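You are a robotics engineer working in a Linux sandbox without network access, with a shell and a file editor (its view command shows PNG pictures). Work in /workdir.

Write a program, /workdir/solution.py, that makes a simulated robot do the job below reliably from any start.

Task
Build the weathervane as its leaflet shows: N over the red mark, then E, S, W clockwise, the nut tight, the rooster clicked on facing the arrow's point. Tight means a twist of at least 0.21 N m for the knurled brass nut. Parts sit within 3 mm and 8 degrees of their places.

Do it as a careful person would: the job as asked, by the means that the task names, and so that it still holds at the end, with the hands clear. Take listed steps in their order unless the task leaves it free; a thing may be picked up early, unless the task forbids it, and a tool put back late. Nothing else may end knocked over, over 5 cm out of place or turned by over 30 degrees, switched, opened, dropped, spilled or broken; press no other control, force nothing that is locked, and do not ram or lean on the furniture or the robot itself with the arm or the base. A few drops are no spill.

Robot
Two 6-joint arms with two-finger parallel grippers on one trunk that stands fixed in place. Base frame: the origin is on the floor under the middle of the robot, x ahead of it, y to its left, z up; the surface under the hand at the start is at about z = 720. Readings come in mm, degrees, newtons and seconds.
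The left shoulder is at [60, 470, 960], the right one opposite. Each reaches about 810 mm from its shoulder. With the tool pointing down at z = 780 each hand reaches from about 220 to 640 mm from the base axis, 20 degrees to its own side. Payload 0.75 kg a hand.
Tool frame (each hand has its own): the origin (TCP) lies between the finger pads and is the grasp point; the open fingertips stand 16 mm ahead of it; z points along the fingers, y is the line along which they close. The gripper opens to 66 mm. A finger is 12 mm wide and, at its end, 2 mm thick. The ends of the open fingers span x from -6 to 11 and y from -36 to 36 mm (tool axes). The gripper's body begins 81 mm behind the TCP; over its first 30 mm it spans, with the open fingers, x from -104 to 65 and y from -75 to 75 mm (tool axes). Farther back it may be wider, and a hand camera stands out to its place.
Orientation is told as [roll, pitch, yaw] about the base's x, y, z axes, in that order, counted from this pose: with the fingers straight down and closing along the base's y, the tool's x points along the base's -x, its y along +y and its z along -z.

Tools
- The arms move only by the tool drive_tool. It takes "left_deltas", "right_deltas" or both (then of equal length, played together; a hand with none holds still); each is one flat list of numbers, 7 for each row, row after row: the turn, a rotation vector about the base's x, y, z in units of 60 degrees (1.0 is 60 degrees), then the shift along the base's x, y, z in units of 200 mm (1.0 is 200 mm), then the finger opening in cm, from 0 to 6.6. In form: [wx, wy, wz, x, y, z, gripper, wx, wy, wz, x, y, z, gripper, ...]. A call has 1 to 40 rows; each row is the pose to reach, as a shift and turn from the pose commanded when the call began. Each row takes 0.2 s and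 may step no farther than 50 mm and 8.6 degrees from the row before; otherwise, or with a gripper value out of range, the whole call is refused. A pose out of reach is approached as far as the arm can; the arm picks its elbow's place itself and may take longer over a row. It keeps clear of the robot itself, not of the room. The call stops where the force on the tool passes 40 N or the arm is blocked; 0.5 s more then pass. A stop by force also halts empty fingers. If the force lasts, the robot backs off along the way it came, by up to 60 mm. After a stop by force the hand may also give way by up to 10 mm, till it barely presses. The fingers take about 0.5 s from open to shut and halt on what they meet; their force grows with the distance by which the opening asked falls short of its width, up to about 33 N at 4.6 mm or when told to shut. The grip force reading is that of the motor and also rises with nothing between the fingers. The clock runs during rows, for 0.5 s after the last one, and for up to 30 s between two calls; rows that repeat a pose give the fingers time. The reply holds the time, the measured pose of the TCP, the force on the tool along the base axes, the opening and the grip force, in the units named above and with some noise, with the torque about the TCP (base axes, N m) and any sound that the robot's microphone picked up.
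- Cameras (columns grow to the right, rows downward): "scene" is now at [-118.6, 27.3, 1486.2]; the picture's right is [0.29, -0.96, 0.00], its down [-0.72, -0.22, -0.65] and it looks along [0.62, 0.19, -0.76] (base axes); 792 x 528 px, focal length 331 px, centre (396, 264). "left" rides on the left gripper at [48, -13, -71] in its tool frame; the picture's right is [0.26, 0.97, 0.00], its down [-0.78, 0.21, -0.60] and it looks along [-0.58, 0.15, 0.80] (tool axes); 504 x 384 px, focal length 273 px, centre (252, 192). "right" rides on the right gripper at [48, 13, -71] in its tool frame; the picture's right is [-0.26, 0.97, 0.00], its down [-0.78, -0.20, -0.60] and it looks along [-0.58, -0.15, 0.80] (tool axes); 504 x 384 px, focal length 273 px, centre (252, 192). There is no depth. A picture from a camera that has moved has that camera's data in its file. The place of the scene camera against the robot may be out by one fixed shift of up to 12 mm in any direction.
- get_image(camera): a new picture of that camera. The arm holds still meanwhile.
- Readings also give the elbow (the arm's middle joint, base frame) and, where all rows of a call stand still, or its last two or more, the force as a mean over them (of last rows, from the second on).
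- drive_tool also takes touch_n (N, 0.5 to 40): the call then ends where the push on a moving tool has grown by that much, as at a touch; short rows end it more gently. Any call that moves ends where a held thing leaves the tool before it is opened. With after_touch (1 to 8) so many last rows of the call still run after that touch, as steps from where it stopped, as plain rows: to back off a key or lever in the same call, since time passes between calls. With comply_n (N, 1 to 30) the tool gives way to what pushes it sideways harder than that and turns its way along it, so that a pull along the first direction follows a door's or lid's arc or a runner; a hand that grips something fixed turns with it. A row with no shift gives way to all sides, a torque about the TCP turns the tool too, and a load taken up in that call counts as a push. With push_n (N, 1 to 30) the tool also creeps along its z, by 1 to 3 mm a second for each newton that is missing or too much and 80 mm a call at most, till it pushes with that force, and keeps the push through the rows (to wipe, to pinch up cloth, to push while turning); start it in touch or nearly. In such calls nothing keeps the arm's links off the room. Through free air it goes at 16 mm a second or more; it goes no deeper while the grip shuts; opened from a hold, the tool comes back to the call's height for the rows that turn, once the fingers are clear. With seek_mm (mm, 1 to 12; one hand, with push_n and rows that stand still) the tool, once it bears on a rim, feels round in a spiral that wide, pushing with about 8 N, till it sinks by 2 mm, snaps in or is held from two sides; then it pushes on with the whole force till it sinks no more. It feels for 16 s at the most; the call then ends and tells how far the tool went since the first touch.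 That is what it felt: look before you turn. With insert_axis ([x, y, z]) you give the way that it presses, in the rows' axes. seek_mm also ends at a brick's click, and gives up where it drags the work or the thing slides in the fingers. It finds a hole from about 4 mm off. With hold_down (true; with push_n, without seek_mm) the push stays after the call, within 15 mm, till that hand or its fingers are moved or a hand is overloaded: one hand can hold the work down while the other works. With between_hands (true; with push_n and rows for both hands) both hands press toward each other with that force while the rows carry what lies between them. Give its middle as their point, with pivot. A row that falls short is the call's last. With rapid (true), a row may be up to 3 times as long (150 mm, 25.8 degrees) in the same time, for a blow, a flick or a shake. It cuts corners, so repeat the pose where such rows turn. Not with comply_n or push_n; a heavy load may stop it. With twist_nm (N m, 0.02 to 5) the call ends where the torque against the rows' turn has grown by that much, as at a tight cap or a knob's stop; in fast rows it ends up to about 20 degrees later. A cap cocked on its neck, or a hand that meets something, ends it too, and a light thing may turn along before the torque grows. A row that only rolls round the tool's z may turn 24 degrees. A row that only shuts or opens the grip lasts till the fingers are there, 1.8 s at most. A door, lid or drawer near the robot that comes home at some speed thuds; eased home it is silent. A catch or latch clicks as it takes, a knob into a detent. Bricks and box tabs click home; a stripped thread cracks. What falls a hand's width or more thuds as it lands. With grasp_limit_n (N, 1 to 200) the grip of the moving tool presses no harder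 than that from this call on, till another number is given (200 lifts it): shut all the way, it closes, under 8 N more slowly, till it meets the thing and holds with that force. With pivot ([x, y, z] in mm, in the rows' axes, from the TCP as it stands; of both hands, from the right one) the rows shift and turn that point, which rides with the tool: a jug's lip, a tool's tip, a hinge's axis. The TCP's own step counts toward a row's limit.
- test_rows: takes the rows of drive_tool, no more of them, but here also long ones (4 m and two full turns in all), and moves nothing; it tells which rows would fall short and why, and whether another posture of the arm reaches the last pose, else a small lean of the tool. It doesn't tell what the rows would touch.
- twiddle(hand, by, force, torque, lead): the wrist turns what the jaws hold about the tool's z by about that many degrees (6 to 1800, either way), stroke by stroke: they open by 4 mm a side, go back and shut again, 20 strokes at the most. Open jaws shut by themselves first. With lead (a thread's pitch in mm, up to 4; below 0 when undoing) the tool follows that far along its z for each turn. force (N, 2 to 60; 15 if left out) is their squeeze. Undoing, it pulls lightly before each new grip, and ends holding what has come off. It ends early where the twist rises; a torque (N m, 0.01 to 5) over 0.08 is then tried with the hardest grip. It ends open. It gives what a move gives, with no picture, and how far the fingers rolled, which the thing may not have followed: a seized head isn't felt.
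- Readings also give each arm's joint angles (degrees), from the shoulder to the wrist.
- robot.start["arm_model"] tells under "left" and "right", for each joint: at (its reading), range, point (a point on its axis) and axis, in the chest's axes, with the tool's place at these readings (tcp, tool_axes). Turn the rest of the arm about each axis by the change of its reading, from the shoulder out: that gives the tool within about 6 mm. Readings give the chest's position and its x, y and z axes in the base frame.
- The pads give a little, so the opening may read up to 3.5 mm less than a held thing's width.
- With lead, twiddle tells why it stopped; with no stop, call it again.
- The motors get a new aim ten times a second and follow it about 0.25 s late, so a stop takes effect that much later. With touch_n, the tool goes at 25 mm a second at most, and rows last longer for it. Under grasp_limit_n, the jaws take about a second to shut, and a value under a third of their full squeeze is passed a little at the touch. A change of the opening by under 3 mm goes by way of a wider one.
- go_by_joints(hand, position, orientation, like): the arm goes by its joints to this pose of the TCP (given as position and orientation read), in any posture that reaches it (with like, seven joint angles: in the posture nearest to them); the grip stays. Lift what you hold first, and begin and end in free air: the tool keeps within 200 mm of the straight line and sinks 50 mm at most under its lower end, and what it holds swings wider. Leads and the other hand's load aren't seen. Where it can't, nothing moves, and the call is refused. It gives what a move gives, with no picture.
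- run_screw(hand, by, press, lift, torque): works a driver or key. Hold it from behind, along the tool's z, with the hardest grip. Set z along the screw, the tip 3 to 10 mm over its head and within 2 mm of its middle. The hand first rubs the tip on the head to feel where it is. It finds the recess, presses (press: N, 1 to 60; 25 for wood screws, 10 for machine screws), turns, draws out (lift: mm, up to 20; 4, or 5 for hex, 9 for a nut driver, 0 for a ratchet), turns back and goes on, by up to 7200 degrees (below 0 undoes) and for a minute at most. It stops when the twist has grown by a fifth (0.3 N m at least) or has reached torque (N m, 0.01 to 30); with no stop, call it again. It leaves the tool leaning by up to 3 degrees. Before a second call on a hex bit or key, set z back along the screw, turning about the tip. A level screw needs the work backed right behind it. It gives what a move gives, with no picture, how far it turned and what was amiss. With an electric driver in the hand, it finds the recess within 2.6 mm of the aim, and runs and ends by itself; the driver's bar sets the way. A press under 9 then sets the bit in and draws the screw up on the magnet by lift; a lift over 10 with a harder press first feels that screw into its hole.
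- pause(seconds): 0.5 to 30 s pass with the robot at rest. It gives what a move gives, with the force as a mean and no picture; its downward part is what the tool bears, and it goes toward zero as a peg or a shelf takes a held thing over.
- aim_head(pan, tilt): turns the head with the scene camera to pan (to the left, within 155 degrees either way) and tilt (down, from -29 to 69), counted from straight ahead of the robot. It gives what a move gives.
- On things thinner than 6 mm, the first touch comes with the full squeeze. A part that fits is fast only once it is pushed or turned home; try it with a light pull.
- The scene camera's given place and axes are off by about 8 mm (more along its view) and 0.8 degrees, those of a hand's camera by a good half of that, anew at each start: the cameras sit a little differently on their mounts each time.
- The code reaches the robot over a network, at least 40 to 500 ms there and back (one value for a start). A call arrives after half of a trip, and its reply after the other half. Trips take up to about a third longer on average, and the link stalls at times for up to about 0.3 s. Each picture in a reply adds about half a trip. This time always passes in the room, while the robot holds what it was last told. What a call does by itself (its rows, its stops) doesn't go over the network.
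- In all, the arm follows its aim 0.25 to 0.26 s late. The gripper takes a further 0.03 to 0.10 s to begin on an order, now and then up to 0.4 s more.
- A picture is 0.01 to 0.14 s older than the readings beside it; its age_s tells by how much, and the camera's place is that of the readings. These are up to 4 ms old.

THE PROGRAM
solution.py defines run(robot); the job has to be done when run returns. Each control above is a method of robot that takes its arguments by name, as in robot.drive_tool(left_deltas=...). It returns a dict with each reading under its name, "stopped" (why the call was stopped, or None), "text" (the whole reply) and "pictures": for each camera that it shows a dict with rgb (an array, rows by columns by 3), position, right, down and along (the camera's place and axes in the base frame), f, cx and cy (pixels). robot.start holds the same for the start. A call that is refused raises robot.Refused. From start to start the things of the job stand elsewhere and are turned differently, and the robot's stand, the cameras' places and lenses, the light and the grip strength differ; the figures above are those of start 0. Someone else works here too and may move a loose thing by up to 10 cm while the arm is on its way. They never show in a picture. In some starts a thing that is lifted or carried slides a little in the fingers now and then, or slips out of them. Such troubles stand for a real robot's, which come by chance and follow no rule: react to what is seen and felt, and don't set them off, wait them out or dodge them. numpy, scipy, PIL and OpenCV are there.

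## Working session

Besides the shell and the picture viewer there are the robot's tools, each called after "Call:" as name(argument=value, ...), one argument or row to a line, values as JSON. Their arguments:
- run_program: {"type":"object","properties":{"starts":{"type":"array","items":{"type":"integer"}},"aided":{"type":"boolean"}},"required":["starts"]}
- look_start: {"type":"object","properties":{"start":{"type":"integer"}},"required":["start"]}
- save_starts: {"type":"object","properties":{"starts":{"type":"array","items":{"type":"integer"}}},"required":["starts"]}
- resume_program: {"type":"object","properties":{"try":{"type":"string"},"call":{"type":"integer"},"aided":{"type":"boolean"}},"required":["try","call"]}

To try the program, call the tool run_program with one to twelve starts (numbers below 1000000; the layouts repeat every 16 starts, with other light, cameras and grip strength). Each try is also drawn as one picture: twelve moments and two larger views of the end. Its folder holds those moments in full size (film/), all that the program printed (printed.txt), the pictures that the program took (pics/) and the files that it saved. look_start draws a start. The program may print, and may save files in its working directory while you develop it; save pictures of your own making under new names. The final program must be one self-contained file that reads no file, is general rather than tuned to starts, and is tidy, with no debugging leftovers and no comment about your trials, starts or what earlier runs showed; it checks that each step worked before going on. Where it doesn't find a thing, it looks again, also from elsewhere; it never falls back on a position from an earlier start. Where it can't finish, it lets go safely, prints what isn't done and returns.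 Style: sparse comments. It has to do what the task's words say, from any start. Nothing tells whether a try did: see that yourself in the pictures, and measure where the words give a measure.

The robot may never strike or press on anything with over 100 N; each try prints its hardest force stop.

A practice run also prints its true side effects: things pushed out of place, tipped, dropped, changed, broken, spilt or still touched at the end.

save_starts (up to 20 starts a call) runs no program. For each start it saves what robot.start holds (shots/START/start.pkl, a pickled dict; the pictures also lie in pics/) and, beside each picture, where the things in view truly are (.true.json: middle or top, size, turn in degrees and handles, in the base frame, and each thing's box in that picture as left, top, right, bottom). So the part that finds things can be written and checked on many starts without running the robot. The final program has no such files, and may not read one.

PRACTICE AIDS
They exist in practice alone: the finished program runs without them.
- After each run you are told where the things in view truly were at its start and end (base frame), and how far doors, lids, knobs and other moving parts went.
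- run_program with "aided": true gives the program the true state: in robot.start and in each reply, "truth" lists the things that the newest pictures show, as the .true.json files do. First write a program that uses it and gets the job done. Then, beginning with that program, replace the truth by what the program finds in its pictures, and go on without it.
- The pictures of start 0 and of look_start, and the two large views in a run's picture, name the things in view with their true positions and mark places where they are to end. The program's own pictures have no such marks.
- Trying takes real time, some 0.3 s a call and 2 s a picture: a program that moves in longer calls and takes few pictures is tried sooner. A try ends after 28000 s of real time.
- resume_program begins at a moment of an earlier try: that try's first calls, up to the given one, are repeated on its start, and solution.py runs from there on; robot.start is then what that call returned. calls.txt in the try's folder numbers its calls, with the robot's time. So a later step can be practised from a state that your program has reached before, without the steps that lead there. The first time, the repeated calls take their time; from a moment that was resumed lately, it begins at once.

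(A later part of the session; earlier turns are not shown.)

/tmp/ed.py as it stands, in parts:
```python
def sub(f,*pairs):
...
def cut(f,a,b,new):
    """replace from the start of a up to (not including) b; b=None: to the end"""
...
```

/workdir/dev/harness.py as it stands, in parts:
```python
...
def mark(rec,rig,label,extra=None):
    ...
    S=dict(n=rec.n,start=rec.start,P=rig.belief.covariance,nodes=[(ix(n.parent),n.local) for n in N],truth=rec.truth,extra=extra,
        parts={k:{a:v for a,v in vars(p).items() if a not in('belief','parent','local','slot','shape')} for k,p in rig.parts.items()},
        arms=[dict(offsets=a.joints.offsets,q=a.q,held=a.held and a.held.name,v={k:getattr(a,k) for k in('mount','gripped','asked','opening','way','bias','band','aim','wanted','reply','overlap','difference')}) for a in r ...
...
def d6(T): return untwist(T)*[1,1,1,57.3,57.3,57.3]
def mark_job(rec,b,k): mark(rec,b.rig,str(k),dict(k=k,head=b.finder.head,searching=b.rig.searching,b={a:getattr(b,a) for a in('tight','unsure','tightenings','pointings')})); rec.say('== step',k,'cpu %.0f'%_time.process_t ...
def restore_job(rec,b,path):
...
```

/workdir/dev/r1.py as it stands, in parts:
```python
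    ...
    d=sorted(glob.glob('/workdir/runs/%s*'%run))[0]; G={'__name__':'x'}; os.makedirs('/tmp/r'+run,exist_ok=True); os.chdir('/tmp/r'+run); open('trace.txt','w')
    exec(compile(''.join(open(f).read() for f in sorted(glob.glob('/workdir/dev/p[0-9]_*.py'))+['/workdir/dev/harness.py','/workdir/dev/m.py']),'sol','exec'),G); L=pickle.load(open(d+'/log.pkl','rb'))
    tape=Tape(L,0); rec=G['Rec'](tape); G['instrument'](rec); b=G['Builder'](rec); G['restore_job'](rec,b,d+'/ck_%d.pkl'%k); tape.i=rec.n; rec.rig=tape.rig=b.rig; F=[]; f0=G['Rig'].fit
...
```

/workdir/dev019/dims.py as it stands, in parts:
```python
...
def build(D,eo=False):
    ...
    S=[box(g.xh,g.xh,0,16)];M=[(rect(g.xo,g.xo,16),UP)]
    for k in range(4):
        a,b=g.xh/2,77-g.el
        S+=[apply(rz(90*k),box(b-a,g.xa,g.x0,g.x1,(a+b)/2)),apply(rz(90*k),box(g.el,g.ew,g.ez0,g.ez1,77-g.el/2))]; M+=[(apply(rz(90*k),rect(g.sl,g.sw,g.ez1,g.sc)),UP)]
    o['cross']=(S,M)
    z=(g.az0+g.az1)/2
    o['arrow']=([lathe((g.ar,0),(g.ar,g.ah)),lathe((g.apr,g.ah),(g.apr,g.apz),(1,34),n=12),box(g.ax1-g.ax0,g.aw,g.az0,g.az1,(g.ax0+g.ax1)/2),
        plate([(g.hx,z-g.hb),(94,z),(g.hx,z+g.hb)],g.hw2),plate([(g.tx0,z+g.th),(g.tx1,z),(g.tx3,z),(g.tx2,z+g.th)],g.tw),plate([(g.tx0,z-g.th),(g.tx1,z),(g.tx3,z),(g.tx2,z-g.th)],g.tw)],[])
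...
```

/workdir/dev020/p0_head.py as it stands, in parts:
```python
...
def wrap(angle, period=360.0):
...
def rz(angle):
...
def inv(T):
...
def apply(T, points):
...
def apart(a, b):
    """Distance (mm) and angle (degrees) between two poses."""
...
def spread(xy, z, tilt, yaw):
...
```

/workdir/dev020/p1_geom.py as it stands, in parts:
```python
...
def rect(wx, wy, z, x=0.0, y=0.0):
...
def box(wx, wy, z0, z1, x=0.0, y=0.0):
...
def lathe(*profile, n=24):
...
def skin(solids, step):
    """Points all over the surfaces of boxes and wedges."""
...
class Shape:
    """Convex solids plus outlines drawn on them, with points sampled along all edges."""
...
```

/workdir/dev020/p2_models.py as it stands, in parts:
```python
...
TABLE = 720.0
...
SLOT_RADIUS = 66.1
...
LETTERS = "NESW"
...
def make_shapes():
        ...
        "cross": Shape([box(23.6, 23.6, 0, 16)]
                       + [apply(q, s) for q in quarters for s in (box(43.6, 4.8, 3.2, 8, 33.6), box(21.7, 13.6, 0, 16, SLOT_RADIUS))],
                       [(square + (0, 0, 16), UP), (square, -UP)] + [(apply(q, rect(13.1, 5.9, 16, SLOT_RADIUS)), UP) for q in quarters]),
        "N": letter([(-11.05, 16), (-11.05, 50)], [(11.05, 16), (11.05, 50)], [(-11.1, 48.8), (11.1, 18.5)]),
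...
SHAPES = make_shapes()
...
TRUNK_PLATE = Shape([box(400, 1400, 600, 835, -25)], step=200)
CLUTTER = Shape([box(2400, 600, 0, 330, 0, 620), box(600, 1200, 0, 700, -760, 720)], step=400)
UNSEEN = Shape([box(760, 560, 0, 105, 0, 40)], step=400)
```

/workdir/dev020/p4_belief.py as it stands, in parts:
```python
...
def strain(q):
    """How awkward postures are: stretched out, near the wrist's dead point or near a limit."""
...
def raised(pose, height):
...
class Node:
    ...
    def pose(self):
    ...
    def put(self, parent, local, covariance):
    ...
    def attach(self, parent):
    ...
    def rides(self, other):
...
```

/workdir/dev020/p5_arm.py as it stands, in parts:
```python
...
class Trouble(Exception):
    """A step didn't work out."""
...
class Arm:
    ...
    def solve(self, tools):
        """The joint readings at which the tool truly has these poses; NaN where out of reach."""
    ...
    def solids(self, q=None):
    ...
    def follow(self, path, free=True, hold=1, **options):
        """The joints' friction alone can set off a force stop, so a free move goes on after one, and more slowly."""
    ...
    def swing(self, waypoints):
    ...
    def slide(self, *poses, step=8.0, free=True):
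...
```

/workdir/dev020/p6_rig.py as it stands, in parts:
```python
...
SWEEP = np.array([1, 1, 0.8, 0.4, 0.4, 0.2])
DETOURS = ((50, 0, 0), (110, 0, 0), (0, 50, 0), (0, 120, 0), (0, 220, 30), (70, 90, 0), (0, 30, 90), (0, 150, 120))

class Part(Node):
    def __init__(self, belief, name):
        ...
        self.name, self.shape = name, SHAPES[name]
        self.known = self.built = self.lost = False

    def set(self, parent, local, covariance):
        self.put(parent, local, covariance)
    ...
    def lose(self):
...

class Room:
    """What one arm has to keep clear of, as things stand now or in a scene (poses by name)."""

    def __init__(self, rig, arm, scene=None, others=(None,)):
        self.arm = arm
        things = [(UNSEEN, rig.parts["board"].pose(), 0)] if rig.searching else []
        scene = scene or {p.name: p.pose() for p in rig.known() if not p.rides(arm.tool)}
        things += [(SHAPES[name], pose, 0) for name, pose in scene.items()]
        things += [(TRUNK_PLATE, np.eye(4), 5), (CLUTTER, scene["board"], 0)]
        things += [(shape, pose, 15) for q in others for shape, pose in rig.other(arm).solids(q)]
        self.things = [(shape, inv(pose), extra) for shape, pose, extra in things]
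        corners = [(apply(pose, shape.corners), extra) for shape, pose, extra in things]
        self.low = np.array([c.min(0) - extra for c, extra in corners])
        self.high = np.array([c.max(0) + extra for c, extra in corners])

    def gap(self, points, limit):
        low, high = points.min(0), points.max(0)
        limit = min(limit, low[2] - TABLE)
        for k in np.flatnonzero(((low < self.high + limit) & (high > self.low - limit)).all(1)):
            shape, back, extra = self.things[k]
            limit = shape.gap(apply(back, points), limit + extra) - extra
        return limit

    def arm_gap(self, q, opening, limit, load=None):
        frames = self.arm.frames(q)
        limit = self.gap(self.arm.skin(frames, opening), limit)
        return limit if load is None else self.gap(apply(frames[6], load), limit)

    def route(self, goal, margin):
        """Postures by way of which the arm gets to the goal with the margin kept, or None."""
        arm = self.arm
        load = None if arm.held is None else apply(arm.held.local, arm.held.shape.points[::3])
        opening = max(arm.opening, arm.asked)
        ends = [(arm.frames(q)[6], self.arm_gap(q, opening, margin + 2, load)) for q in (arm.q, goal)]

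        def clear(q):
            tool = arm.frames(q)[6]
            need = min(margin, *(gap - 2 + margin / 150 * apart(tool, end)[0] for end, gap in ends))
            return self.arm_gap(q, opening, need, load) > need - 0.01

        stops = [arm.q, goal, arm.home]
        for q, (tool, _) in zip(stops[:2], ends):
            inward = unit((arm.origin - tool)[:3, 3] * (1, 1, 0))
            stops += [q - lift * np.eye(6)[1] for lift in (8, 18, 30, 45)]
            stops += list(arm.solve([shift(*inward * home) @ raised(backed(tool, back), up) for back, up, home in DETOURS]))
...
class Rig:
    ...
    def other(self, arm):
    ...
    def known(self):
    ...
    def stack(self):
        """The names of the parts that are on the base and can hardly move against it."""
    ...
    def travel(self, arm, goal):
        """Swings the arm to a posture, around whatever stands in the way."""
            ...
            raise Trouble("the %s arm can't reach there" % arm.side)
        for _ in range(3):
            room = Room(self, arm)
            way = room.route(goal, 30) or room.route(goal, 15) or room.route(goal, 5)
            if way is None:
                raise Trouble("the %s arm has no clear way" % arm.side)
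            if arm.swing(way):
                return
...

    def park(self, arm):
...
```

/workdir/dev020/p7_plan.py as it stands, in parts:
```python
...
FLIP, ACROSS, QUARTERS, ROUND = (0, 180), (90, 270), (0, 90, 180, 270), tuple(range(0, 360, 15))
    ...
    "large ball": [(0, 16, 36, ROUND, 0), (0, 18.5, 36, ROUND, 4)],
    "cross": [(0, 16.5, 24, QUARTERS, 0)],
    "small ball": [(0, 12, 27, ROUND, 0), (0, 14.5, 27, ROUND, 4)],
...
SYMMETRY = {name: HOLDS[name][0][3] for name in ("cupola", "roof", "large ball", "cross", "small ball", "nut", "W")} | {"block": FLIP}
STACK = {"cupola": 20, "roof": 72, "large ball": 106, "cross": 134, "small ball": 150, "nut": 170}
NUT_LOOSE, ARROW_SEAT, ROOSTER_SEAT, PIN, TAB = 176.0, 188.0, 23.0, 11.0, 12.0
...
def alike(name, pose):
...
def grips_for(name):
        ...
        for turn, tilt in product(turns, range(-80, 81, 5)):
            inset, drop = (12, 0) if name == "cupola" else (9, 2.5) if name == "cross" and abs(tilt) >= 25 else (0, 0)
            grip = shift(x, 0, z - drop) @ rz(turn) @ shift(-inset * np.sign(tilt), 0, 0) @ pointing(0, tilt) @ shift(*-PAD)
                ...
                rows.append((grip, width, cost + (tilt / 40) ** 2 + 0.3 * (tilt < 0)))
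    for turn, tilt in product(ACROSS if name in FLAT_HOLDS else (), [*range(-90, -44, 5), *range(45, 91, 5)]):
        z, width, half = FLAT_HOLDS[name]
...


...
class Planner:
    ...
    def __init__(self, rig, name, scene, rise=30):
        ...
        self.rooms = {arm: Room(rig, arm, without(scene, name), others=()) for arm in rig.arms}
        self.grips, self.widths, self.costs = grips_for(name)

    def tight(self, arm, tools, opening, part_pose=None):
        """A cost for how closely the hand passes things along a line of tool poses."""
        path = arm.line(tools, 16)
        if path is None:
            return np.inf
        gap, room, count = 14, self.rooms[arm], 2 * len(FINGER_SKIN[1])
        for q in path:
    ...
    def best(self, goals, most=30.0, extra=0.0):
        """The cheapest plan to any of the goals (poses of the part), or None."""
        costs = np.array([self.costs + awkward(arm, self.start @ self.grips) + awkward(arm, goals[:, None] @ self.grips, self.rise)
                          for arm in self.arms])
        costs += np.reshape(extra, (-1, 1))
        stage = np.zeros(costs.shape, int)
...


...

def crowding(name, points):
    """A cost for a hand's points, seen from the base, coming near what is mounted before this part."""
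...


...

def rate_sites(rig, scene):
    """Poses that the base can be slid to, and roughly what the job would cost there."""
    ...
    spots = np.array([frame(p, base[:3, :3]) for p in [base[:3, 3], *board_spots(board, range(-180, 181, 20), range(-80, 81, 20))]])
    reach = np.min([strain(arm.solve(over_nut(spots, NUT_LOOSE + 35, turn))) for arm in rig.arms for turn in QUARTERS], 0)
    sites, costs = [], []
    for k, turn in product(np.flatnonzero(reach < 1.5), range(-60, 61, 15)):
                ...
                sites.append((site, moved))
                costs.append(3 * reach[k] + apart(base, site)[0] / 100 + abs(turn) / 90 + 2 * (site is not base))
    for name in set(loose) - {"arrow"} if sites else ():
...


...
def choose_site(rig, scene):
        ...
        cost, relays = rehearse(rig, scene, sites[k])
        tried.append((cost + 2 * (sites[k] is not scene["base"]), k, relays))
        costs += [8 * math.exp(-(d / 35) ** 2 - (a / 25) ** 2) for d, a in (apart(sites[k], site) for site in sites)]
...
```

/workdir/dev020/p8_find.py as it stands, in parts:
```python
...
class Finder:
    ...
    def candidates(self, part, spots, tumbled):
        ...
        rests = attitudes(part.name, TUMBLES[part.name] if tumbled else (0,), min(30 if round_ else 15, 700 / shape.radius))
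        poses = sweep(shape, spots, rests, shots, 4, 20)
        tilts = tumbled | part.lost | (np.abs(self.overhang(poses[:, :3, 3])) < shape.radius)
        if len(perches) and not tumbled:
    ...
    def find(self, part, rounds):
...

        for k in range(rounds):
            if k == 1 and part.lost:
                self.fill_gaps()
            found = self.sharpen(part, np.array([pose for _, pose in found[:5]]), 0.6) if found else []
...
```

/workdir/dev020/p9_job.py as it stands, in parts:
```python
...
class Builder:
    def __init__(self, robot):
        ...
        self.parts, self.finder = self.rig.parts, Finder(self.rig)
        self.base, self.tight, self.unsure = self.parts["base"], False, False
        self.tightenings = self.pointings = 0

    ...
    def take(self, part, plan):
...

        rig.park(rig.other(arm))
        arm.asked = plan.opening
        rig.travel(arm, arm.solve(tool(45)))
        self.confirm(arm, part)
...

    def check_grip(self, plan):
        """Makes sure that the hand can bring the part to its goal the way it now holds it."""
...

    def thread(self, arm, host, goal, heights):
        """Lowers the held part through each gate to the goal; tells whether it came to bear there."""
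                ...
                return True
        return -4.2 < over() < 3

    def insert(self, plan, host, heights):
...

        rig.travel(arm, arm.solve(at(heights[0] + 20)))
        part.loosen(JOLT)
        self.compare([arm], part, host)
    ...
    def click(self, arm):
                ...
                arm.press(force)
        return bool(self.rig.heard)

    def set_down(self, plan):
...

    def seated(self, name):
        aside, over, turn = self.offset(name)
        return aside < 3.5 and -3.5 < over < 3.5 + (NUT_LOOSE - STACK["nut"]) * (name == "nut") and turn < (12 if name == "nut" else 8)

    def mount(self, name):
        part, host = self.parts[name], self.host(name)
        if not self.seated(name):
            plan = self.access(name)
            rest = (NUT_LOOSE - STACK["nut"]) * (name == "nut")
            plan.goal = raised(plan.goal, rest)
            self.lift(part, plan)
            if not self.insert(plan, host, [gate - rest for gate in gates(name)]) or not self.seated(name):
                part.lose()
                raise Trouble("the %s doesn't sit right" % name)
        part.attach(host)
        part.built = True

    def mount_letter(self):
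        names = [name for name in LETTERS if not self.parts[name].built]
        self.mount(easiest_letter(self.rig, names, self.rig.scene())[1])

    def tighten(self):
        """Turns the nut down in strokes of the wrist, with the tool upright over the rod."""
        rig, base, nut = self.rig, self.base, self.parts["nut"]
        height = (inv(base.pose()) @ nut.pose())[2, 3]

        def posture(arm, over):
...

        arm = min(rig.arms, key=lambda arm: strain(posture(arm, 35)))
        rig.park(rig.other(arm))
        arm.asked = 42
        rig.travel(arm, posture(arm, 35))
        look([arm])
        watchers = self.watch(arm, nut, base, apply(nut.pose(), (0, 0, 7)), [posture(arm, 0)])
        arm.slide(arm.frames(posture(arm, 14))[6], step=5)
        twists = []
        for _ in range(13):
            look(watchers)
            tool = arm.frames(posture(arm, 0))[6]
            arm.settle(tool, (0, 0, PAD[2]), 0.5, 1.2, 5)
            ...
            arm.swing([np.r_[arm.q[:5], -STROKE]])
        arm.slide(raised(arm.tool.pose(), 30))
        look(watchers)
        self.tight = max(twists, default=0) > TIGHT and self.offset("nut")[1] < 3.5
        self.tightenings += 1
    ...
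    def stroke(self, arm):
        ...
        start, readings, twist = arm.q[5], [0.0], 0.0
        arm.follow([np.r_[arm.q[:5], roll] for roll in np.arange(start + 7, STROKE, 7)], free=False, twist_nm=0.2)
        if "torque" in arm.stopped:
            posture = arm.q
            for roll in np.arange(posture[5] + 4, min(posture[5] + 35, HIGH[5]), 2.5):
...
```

```bash
cd /workdir/dev; cat > e1.py <<'EOF'
from ed import *
sub('p2_models.py',
'(box(43.6, 4.8, 3.2, 8, 33.6), box(21.7, 13.6, 0, 16, SLOT_RADIUS))','(box(43.8, 5.6, 0.3, 5.5, 33.6), box(21.4, 13.3, 0.4, 15.6, SLOT_RADIUS))',
'rect(13.1, 5.9, 16, SLOT_RADIUS)','rect(13.1, 5.9, 15.6, SLOT_RADIUS)',
'''UNSEEN = Shape([box(760, 560, 0, 105, 0, 40)], step=400)
''','''UNSEEN = Shape([box(760, 560, 0, 105, 0, 40)], step=400)
VANE_SPACE = Shape([lathe((95, 0), (95, 235), (45, 300), n=12)], step=400)
''')
cut('p6_rig.py','class Room:','        stops = [arm.q, goal, arm.home]','''class Room:
    """What one arm has to keep clear of, as things stand now or in a scene (poses by name).

    During a search, so are the spaces in which a missing part could be.
    """

    def __init__(self, rig, arm, scene=None, others=(None,)):
        self.arm = arm
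        scene = scene or {p.name: p.pose() for p in rig.known() if not p.rides(arm.tool)}
        spaces = [(UNSEEN, scene["board"], 0), (VANE_SPACE, rig.parts["base"].pose(), 0)][:rig.searching * (1 + bool(rig.stack()))]
        things = spaces + [(SHAPES[name], pose, 0) for name, pose in scene.items()]
        things += [(TRUNK_PLATE, np.eye(4), 5), (CLUTTER, scene["board"], 0)]
        things += [(shape, pose, 15) for q in others for shape, pose in rig.other(arm).solids(q)]
        self.things = [(shape, inv(pose), extra) for shape, pose, extra in things]
        corners = [(apply(pose, shape.corners), extra) for shape, pose, extra in things]
        self.low = np.array([c.min(0) - extra for c, extra in corners])
        self.high = np.array([c.max(0) + extra for c, extra in corners])
        self.groups = [np.minimum(np.arange(len(things)), len(spaces)) == k for k in range(len(spaces) + 1)]

    def gap(self, points, limit, group=True):
        low, high = points.min(0), points.max(0)
        limit = min(limit, low[2] - TABLE)
        for k in np.flatnonzero(((low < self.high + limit) & (high > self.low - limit)).all(1) & group):
            shape, back, extra = self.things[k]
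            limit = shape.gap(apply(back, points), limit + extra) - extra
        return limit

    def arm_gap(self, q, opening, limit, load=None, group=True):
        frames = self.arm.frames(q)
        limit = self.gap(self.arm.skin(frames, opening), limit, group)
        return limit if load is None else self.gap(apply(frames[6], load), limit, group)

    def route(self, goal, margin):
        """Postures by way of which the arm gets to the goal with the margin kept, or None."""
        arm = self.arm
        load = None if arm.held is None else apply(arm.held.local, arm.held.shape.points[::3])
        opening = max(arm.opening, arm.asked)
        ends = [(arm.frames(q)[6], np.array([self.arm_gap(q, opening, margin + 2, load, group) for group in self.groups]))
                for q in (arm.q, goal)]

        def clear(q):
            tool = arm.frames(q)[6]
            least = np.min([gaps - 2 + margin / 150 * apart(tool, end)[0] for end, gaps in ends], 0).clip(max=margin)
            return all(self.arm_gap(q, opening, need, load, group) > need - 0.01 for need, group in zip(least, self.groups))

''')
sub('p6_rig.py',
'''for lift in (8, 18, 30, 45)]''','''for lift in (4, 9, 18, 30, 45)]''',
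'''DETOURS = ((50, 0, 0), (110, 0, 0), (0, 50, 0), (0, 120, 0), (0, 220, 30), (70, 90, 0), (0, 30, 90), (0, 150, 120))''',
'''DETOURS = ((50, 0, 0), (110, 0, 0), (0, 50, 0), (0, 120, 0), (0, 220, 30), (70, 90, 0), (0, 30, 90), (0, 150, 120), (-12, 25, 0))''',
'''            way = room.route(goal, 30) or room.route(goal, 15) or room.route(goal, 5)
''','''            way = next(filter(None, (room.route(goal, margin) for margin in (30, 15, 7, 3))), None)
''',
'''        self.known = self.built = self.lost = False
''','''        self.known = self.built = self.lost = False
        self.tried = []
''')
sub('p7_plan.py',
'''"cross": [(0, 16.5, 24, QUARTERS, 0)],''','''"cross": [(0, 15, 24, QUARTERS, 0)],''',
'''(9, 2.5) if name == "cross"''','''(9, 1.5) if name == "cross"''',
'''[*range(-90, -44, 5), *range(45, 91, 5)]''','''[*range(-135, -44, 5), *range(45, 136, 5)]''',
'''        self.grips, self.widths, self.costs = grips_for(name)
''','''        self.grips, self.widths, self.costs = grips_for(name)
        self.tried = rig.parts[name].tried

    def repeats(self, arm):
        """For each grip, a cost for being like those that the arm has already tried on the part where it now is."""
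        tools = self.start @ self.grips
        return sum(6 * np.exp(-((tools - tool)[:, :3] ** 2).sum(1) @ (2.5, 2.5, 2.5, 0.001)) for by, tool in self.tried if by is arm)
''',
'''        costs = np.array([self.costs + awkward(arm, self.start @ self.grips) + awkward(arm, goals[:, None] @ self.grips, self.rise)
                          for arm in self.arms])
''','''        costs = np.array([self.costs + self.repeats(arm) + awkward(arm, self.start @ self.grips)
                          + awkward(arm, goals[:, None] @ self.grips, self.rise) for arm in self.arms])
''',
'''def crowding(name, points):''','''def adapted(rig, plan, rise, turns):
    """The goal after the least of the turns at which the hand can reach it with the grip that it really has, or None."""
    part = plan.arm.held
    planner = Planner(rig, part.name, rig.scene(), rise)
    goals = (plan.goal @ rz(turn) for turn in sorted(turns, key=lambda turn: abs(wrap(turn))))
    return next((goal for goal in goals if planner.end_cost(Plan(plan.arm, inv(part.local), plan.width, goal), False) < np.inf), None)


def crowding(name, points):''',
'''costs.append(3 * reach[k] +''','''costs.append(6 * reach[k] +''',
'''        tried.append((cost + 2 * (sites[k] is not scene["base"]), k, relays))''',
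'''        tried.append((cost + 2 * (sites[k] is not scene["base"]) + 8 * nut_strain(rig, sites[k]), k, relays))''',
'''    reach = np.min([strain(arm.solve(over_nut(spots, NUT_LOOSE + 35, turn))) for arm in rig.arms for turn in QUARTERS], 0)
''','''    reach = nut_strain(rig, spots)
''',
'''def rate_sites(rig, scene):''','''def nut_strain(rig, sites):
    return np.min([strain(arm.solve(over_nut(sites, NUT_LOOSE + 35, turn))) for arm in rig.arms for turn in QUARTERS], 0)


def rate_sites(rig, scene):''')
sub('p8_find.py',
'''        poses = sweep(shape, spots, rests, shots, 4, 20)
''','''        poses = sweep(shape, spots, rests, shots, 4, 20) if tumbled or part.name not in LETTERS else np.zeros((0, 4, 4))
''',
'''        for k in range(rounds):
            if k == 1 and part.lost:
''','''        if part.lost and last[2, 3] > TABLE + 100 and np.linalg.norm((last - self.base.pose())[:2, 3]) < 90:
            inspected.append(apply(last, part.shape.middle))
            self.inspect(inspected[0])
        for k in range(rounds):
            if k == 1 and part.lost:
''')
sub('p9_job.py',
'''        self.base, self.tight, self.unsure = self.parts["base"], False, False
''','''        self.base = self.parts["base"]
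        self.tight = self.clicked = self.unsure = False
''',
'''        rig.park(rig.other(arm))
        arm.asked = plan.opening
''','''        part.tried.append((arm, tool(0)))
        rig.park(rig.other(arm))
        arm.asked = plan.opening
''',
'''        return -4.2 < over() < 3
''','''        return abs(over()) < 4.5
''',
'''        return bool(self.rig.heard)
''','''        self.clicked = bool(self.rig.heard)
        return self.clicked
''',
'''        for _ in range(3):
            plan = mounting(self.rig, name, self.rig.scene())
            if plan:
                return plan
            if not self.relay(name, self.base.pose()):
''','''        for k in range(4):
            plan = mounting(self.rig, name, self.rig.scene())
            if plan and (k or plan.cost < 12 or name in LETTERS):
                return plan
            if not (self.relay(name, self.base.pose()) or plan):
''')
cut('p9_job.py','    def check_grip(self, plan):','    def thread(','''    def check_grip(self, plan, turns=(0,)):
        """Makes sure that the hand can bring the part to its goal, or to a turn of it, the way it now holds it."""
        arm, part = plan.arm, plan.arm.held
        distance, angle = apart(inv(part.local), plan.grip)
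        rise = gates(part.name)[0] + 12 - (NUT_LOOSE - STACK["nut"]) * (part.name == "nut")
        if distance > 4 or angle > 6 or np.isnan(arm.solve(raised(plan.goal, rise) @ inv(part.local))).any():
            plan.goal = adapted(self.rig, plan, rise, turns)
            if plan.goal is None:
                raise Trouble("the %s has shifted too far in the fingers" % part.name)

''')
cut('p9_job.py','    def seated(self, name):','    def mount_letter(','''    def seated(self, name):
        """A part that is in at all slides home by its weight, so only a plain miss counts."""
        aside, over, turn = self.offset(name)
        most = 7 if name in LETTERS else 4.5 + (NUT_LOOSE - STACK["nut"]) * (name == "nut")
        return aside < 7 and -7 < over < most and turn < 15 and (self.clicked or name != "rooster")

    def mount(self, name):
        part, host = self.parts[name], self.host(name)
        if not self.seated(name):
            plan = self.access(name)
            rest = (NUT_LOOSE - STACK["nut"]) * (name == "nut")
            plan.goal = raised(plan.goal, rest)
            self.lift(part, plan)
            self.check_grip(plan, range(0, 360, 5) if name == "arrow" else SYMMETRY.get(name, (0,)))
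            if not self.insert(plan, host, [gate - rest for gate in gates(name)]) or not self.seated(name):
                part.lose()
                raise Trouble("the %s doesn't sit right" % name)
        if name in ("nut", "arrow", "rooster"):
            part.attach(host)
        else:
            goal = min(alike(name, seat(name, self.rig.scene())), key=lambda goal: apart(goal, part.pose())[1])
            part.put(host, inv(host.pose()) @ goal, spread(0.5, 0.2, 0.3, 1.5))
        part.built = True

''')
sub('p9_job.py',
'''        rig.travel(arm, arm.solve(at(heights[0] + 20)))
''','''        hovers = arm.solve([at(heights[0] + room) for room in (20, 16, 12)])
        rig.travel(arm, hovers[np.isfinite(hovers[:, 0]).argmax()])
''',
'''        height = (inv(base.pose()) @ nut.pose())[2, 3]
''','''        height = np.clip((inv(base.pose()) @ nut.pose())[2, 3], STACK["nut"], NUT_LOOSE)
''',
'''        arm = min(rig.arms, key=lambda arm: strain(posture(arm, 35)))''','''        arm = min(rig.arms, key=lambda arm: strain(posture(arm, 22)))''',
'''        rig.travel(arm, posture(arm, 35))''','''        rig.travel(arm, posture(arm, 22))''',
'''        arm.slide(arm.frames(posture(arm, 14))[6], step=5)
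        twists = []
        for _ in range(13):
            look(watchers)
''','''        arm.slide(arm.frames(posture(arm, 12))[6], step=5)
        twists = []
        for _ in range(20):
            look(watchers)
            if np.abs(posture(arm, 0) - arm.q).max() > 4:
                arm.swing([posture(arm, 2)])
''',
'''        arm.slide(raised(arm.tool.pose(), 30))
        look(watchers)
''','''        arm.slide(raised(arm.tool.pose(), 22))
        look(watchers)
''',
'''        arm.follow([np.r_[arm.q[:5], roll] for roll in np.arange(start + 7, STROKE, 7)], free=False, twist_nm=0.2)
        if "torque" in arm.stopped:
''','''        for _ in range(3):
            arm.follow([np.r_[arm.q[:5], roll] for roll in [*np.arange(arm.q[5] + 7, STROKE, 7), STROKE]], free=False, twist_nm=0.2)
            if "force" not in arm.stopped:
                break
        if "torque" in arm.stopped:
''')
sub('harness.py',"('tight','unsure','tightenings','pointings')","('tight','clicked','unsure','tightenings','pointings')",
"if a not in('belief','parent','local','slot','shape')","if a not in('belief','parent','local','slot','shape','tried')")
EOF
python3 e1.py; grep -n 'def candidates' -A16 p8_find.py
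```

```text
327:    def candidates(self, part, spots, tumbled):
328-        """The likeliest poses of a part that stands, or else has tumbled, on one of the spots."""
329-        shape, shots, perches = part.shape, self.shots, self.perches(part.name)
330-        round_ = SYMMETRY.get(part.name) is ROUND
331-        rests = attitudes(part.name, TUMBLES[part.name] if tumbled else (0,), min(30 if round_ else 15, 700 / shape.radius))
332-        poses = sweep(shape, spots, rests, shots, 4, 20) if tumbled or part.name not in LETTERS else np.zeros((0, 4, 4))
333-        tilts = tumbled | part.lost | (np.abs(self.overhang(poses[:, :3, 3])) < shape.radius)
334-        if len(perches) and not tumbled:
335-            poses = np.r_[poses, perches[leaders(perches, rate(shape, perches, shots, 2, 2), 4, 5, 20)]]
336-            tilts = np.r_[tilts, [0.4] * 4]
337-        poses, values = climb(shape, poses, shots, ((4, 4), (4, 3), (2, 3), (2, 2)), tilts)
338-        picks = leaders(poses, values, 7, 8, 40 if round_ else 15)
339-        return self.sharpen(part, poses[picks], np.maximum(tilts[picks], 0.15))
340-
341-    def levelled(self, part, pose):
342-        """If the part rests about flat on the board or the table: its exact pose there and its doubt, else None."""
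343-        middle, local = apply(pose, part.shape.middle), inv(self.board.pose()) @ pose
```

```bash
cd /workdir/dev; ls; cat mk.sh; wc -l p?_*.py
```

```text
a1.py
a2.py
a3.py
a4.py
a5.py
a6.py
a7.py
a8.py
a9.py
arm.pkl
b1.py
b2.py
ba.py
ba1.pkl
ba2.pkl
calls.py
ck.py
d1.py
d2.py
d3.py
d4.py
dims.py
dl.py
e1.py
e2.py
e3.py
e4.py
ed.py
f1.py
f2.py
fake.py
harness.py
m.py
mk.sh
mont.py
mounts.pkl
off.py
old_p7.txt
old_p8.txt
p0_head.py
p1_geom.py
p2_models.py
p3_vision.py
p4_belief.py
p5_arm.py
p6_rig.py
p7_plan.py
p8_find.py
p9_job.py
plot.py
r1.py
rp.py
show.py
sv.py
t1.py
t2.py
t3.py
t4.py
t5.py
t6.py
t7.py
t8.py
tt.py
u1.py
u2.py
u3.py
u4.py
u5.py
xlib.py
#!/bin/bash
# usage: mk.sh "TRUTH=1;RESUME='';LAST=99" [extra files]
cd /workdir/dev; C="$1"; shift; (cat p[0-9]_*.py harness.py m.py "$@"; echo "CAP=2900;DROP={};RESUME='';LAST=99"; echo "$C") > ../solution.py; python3 -m py_compile ../solution.py && rm -rf ../__pycache__
   106 p0_head.py
   139 p1_geom.py
    93 p2_models.py
   172 p3_vision.py
   176 p4_belief.py
   218 p5_arm.py
   227 p6_rig.py
   434 p7_plan.py
   503 p8_find.py
   488 p9_job.py
  2556 total
```

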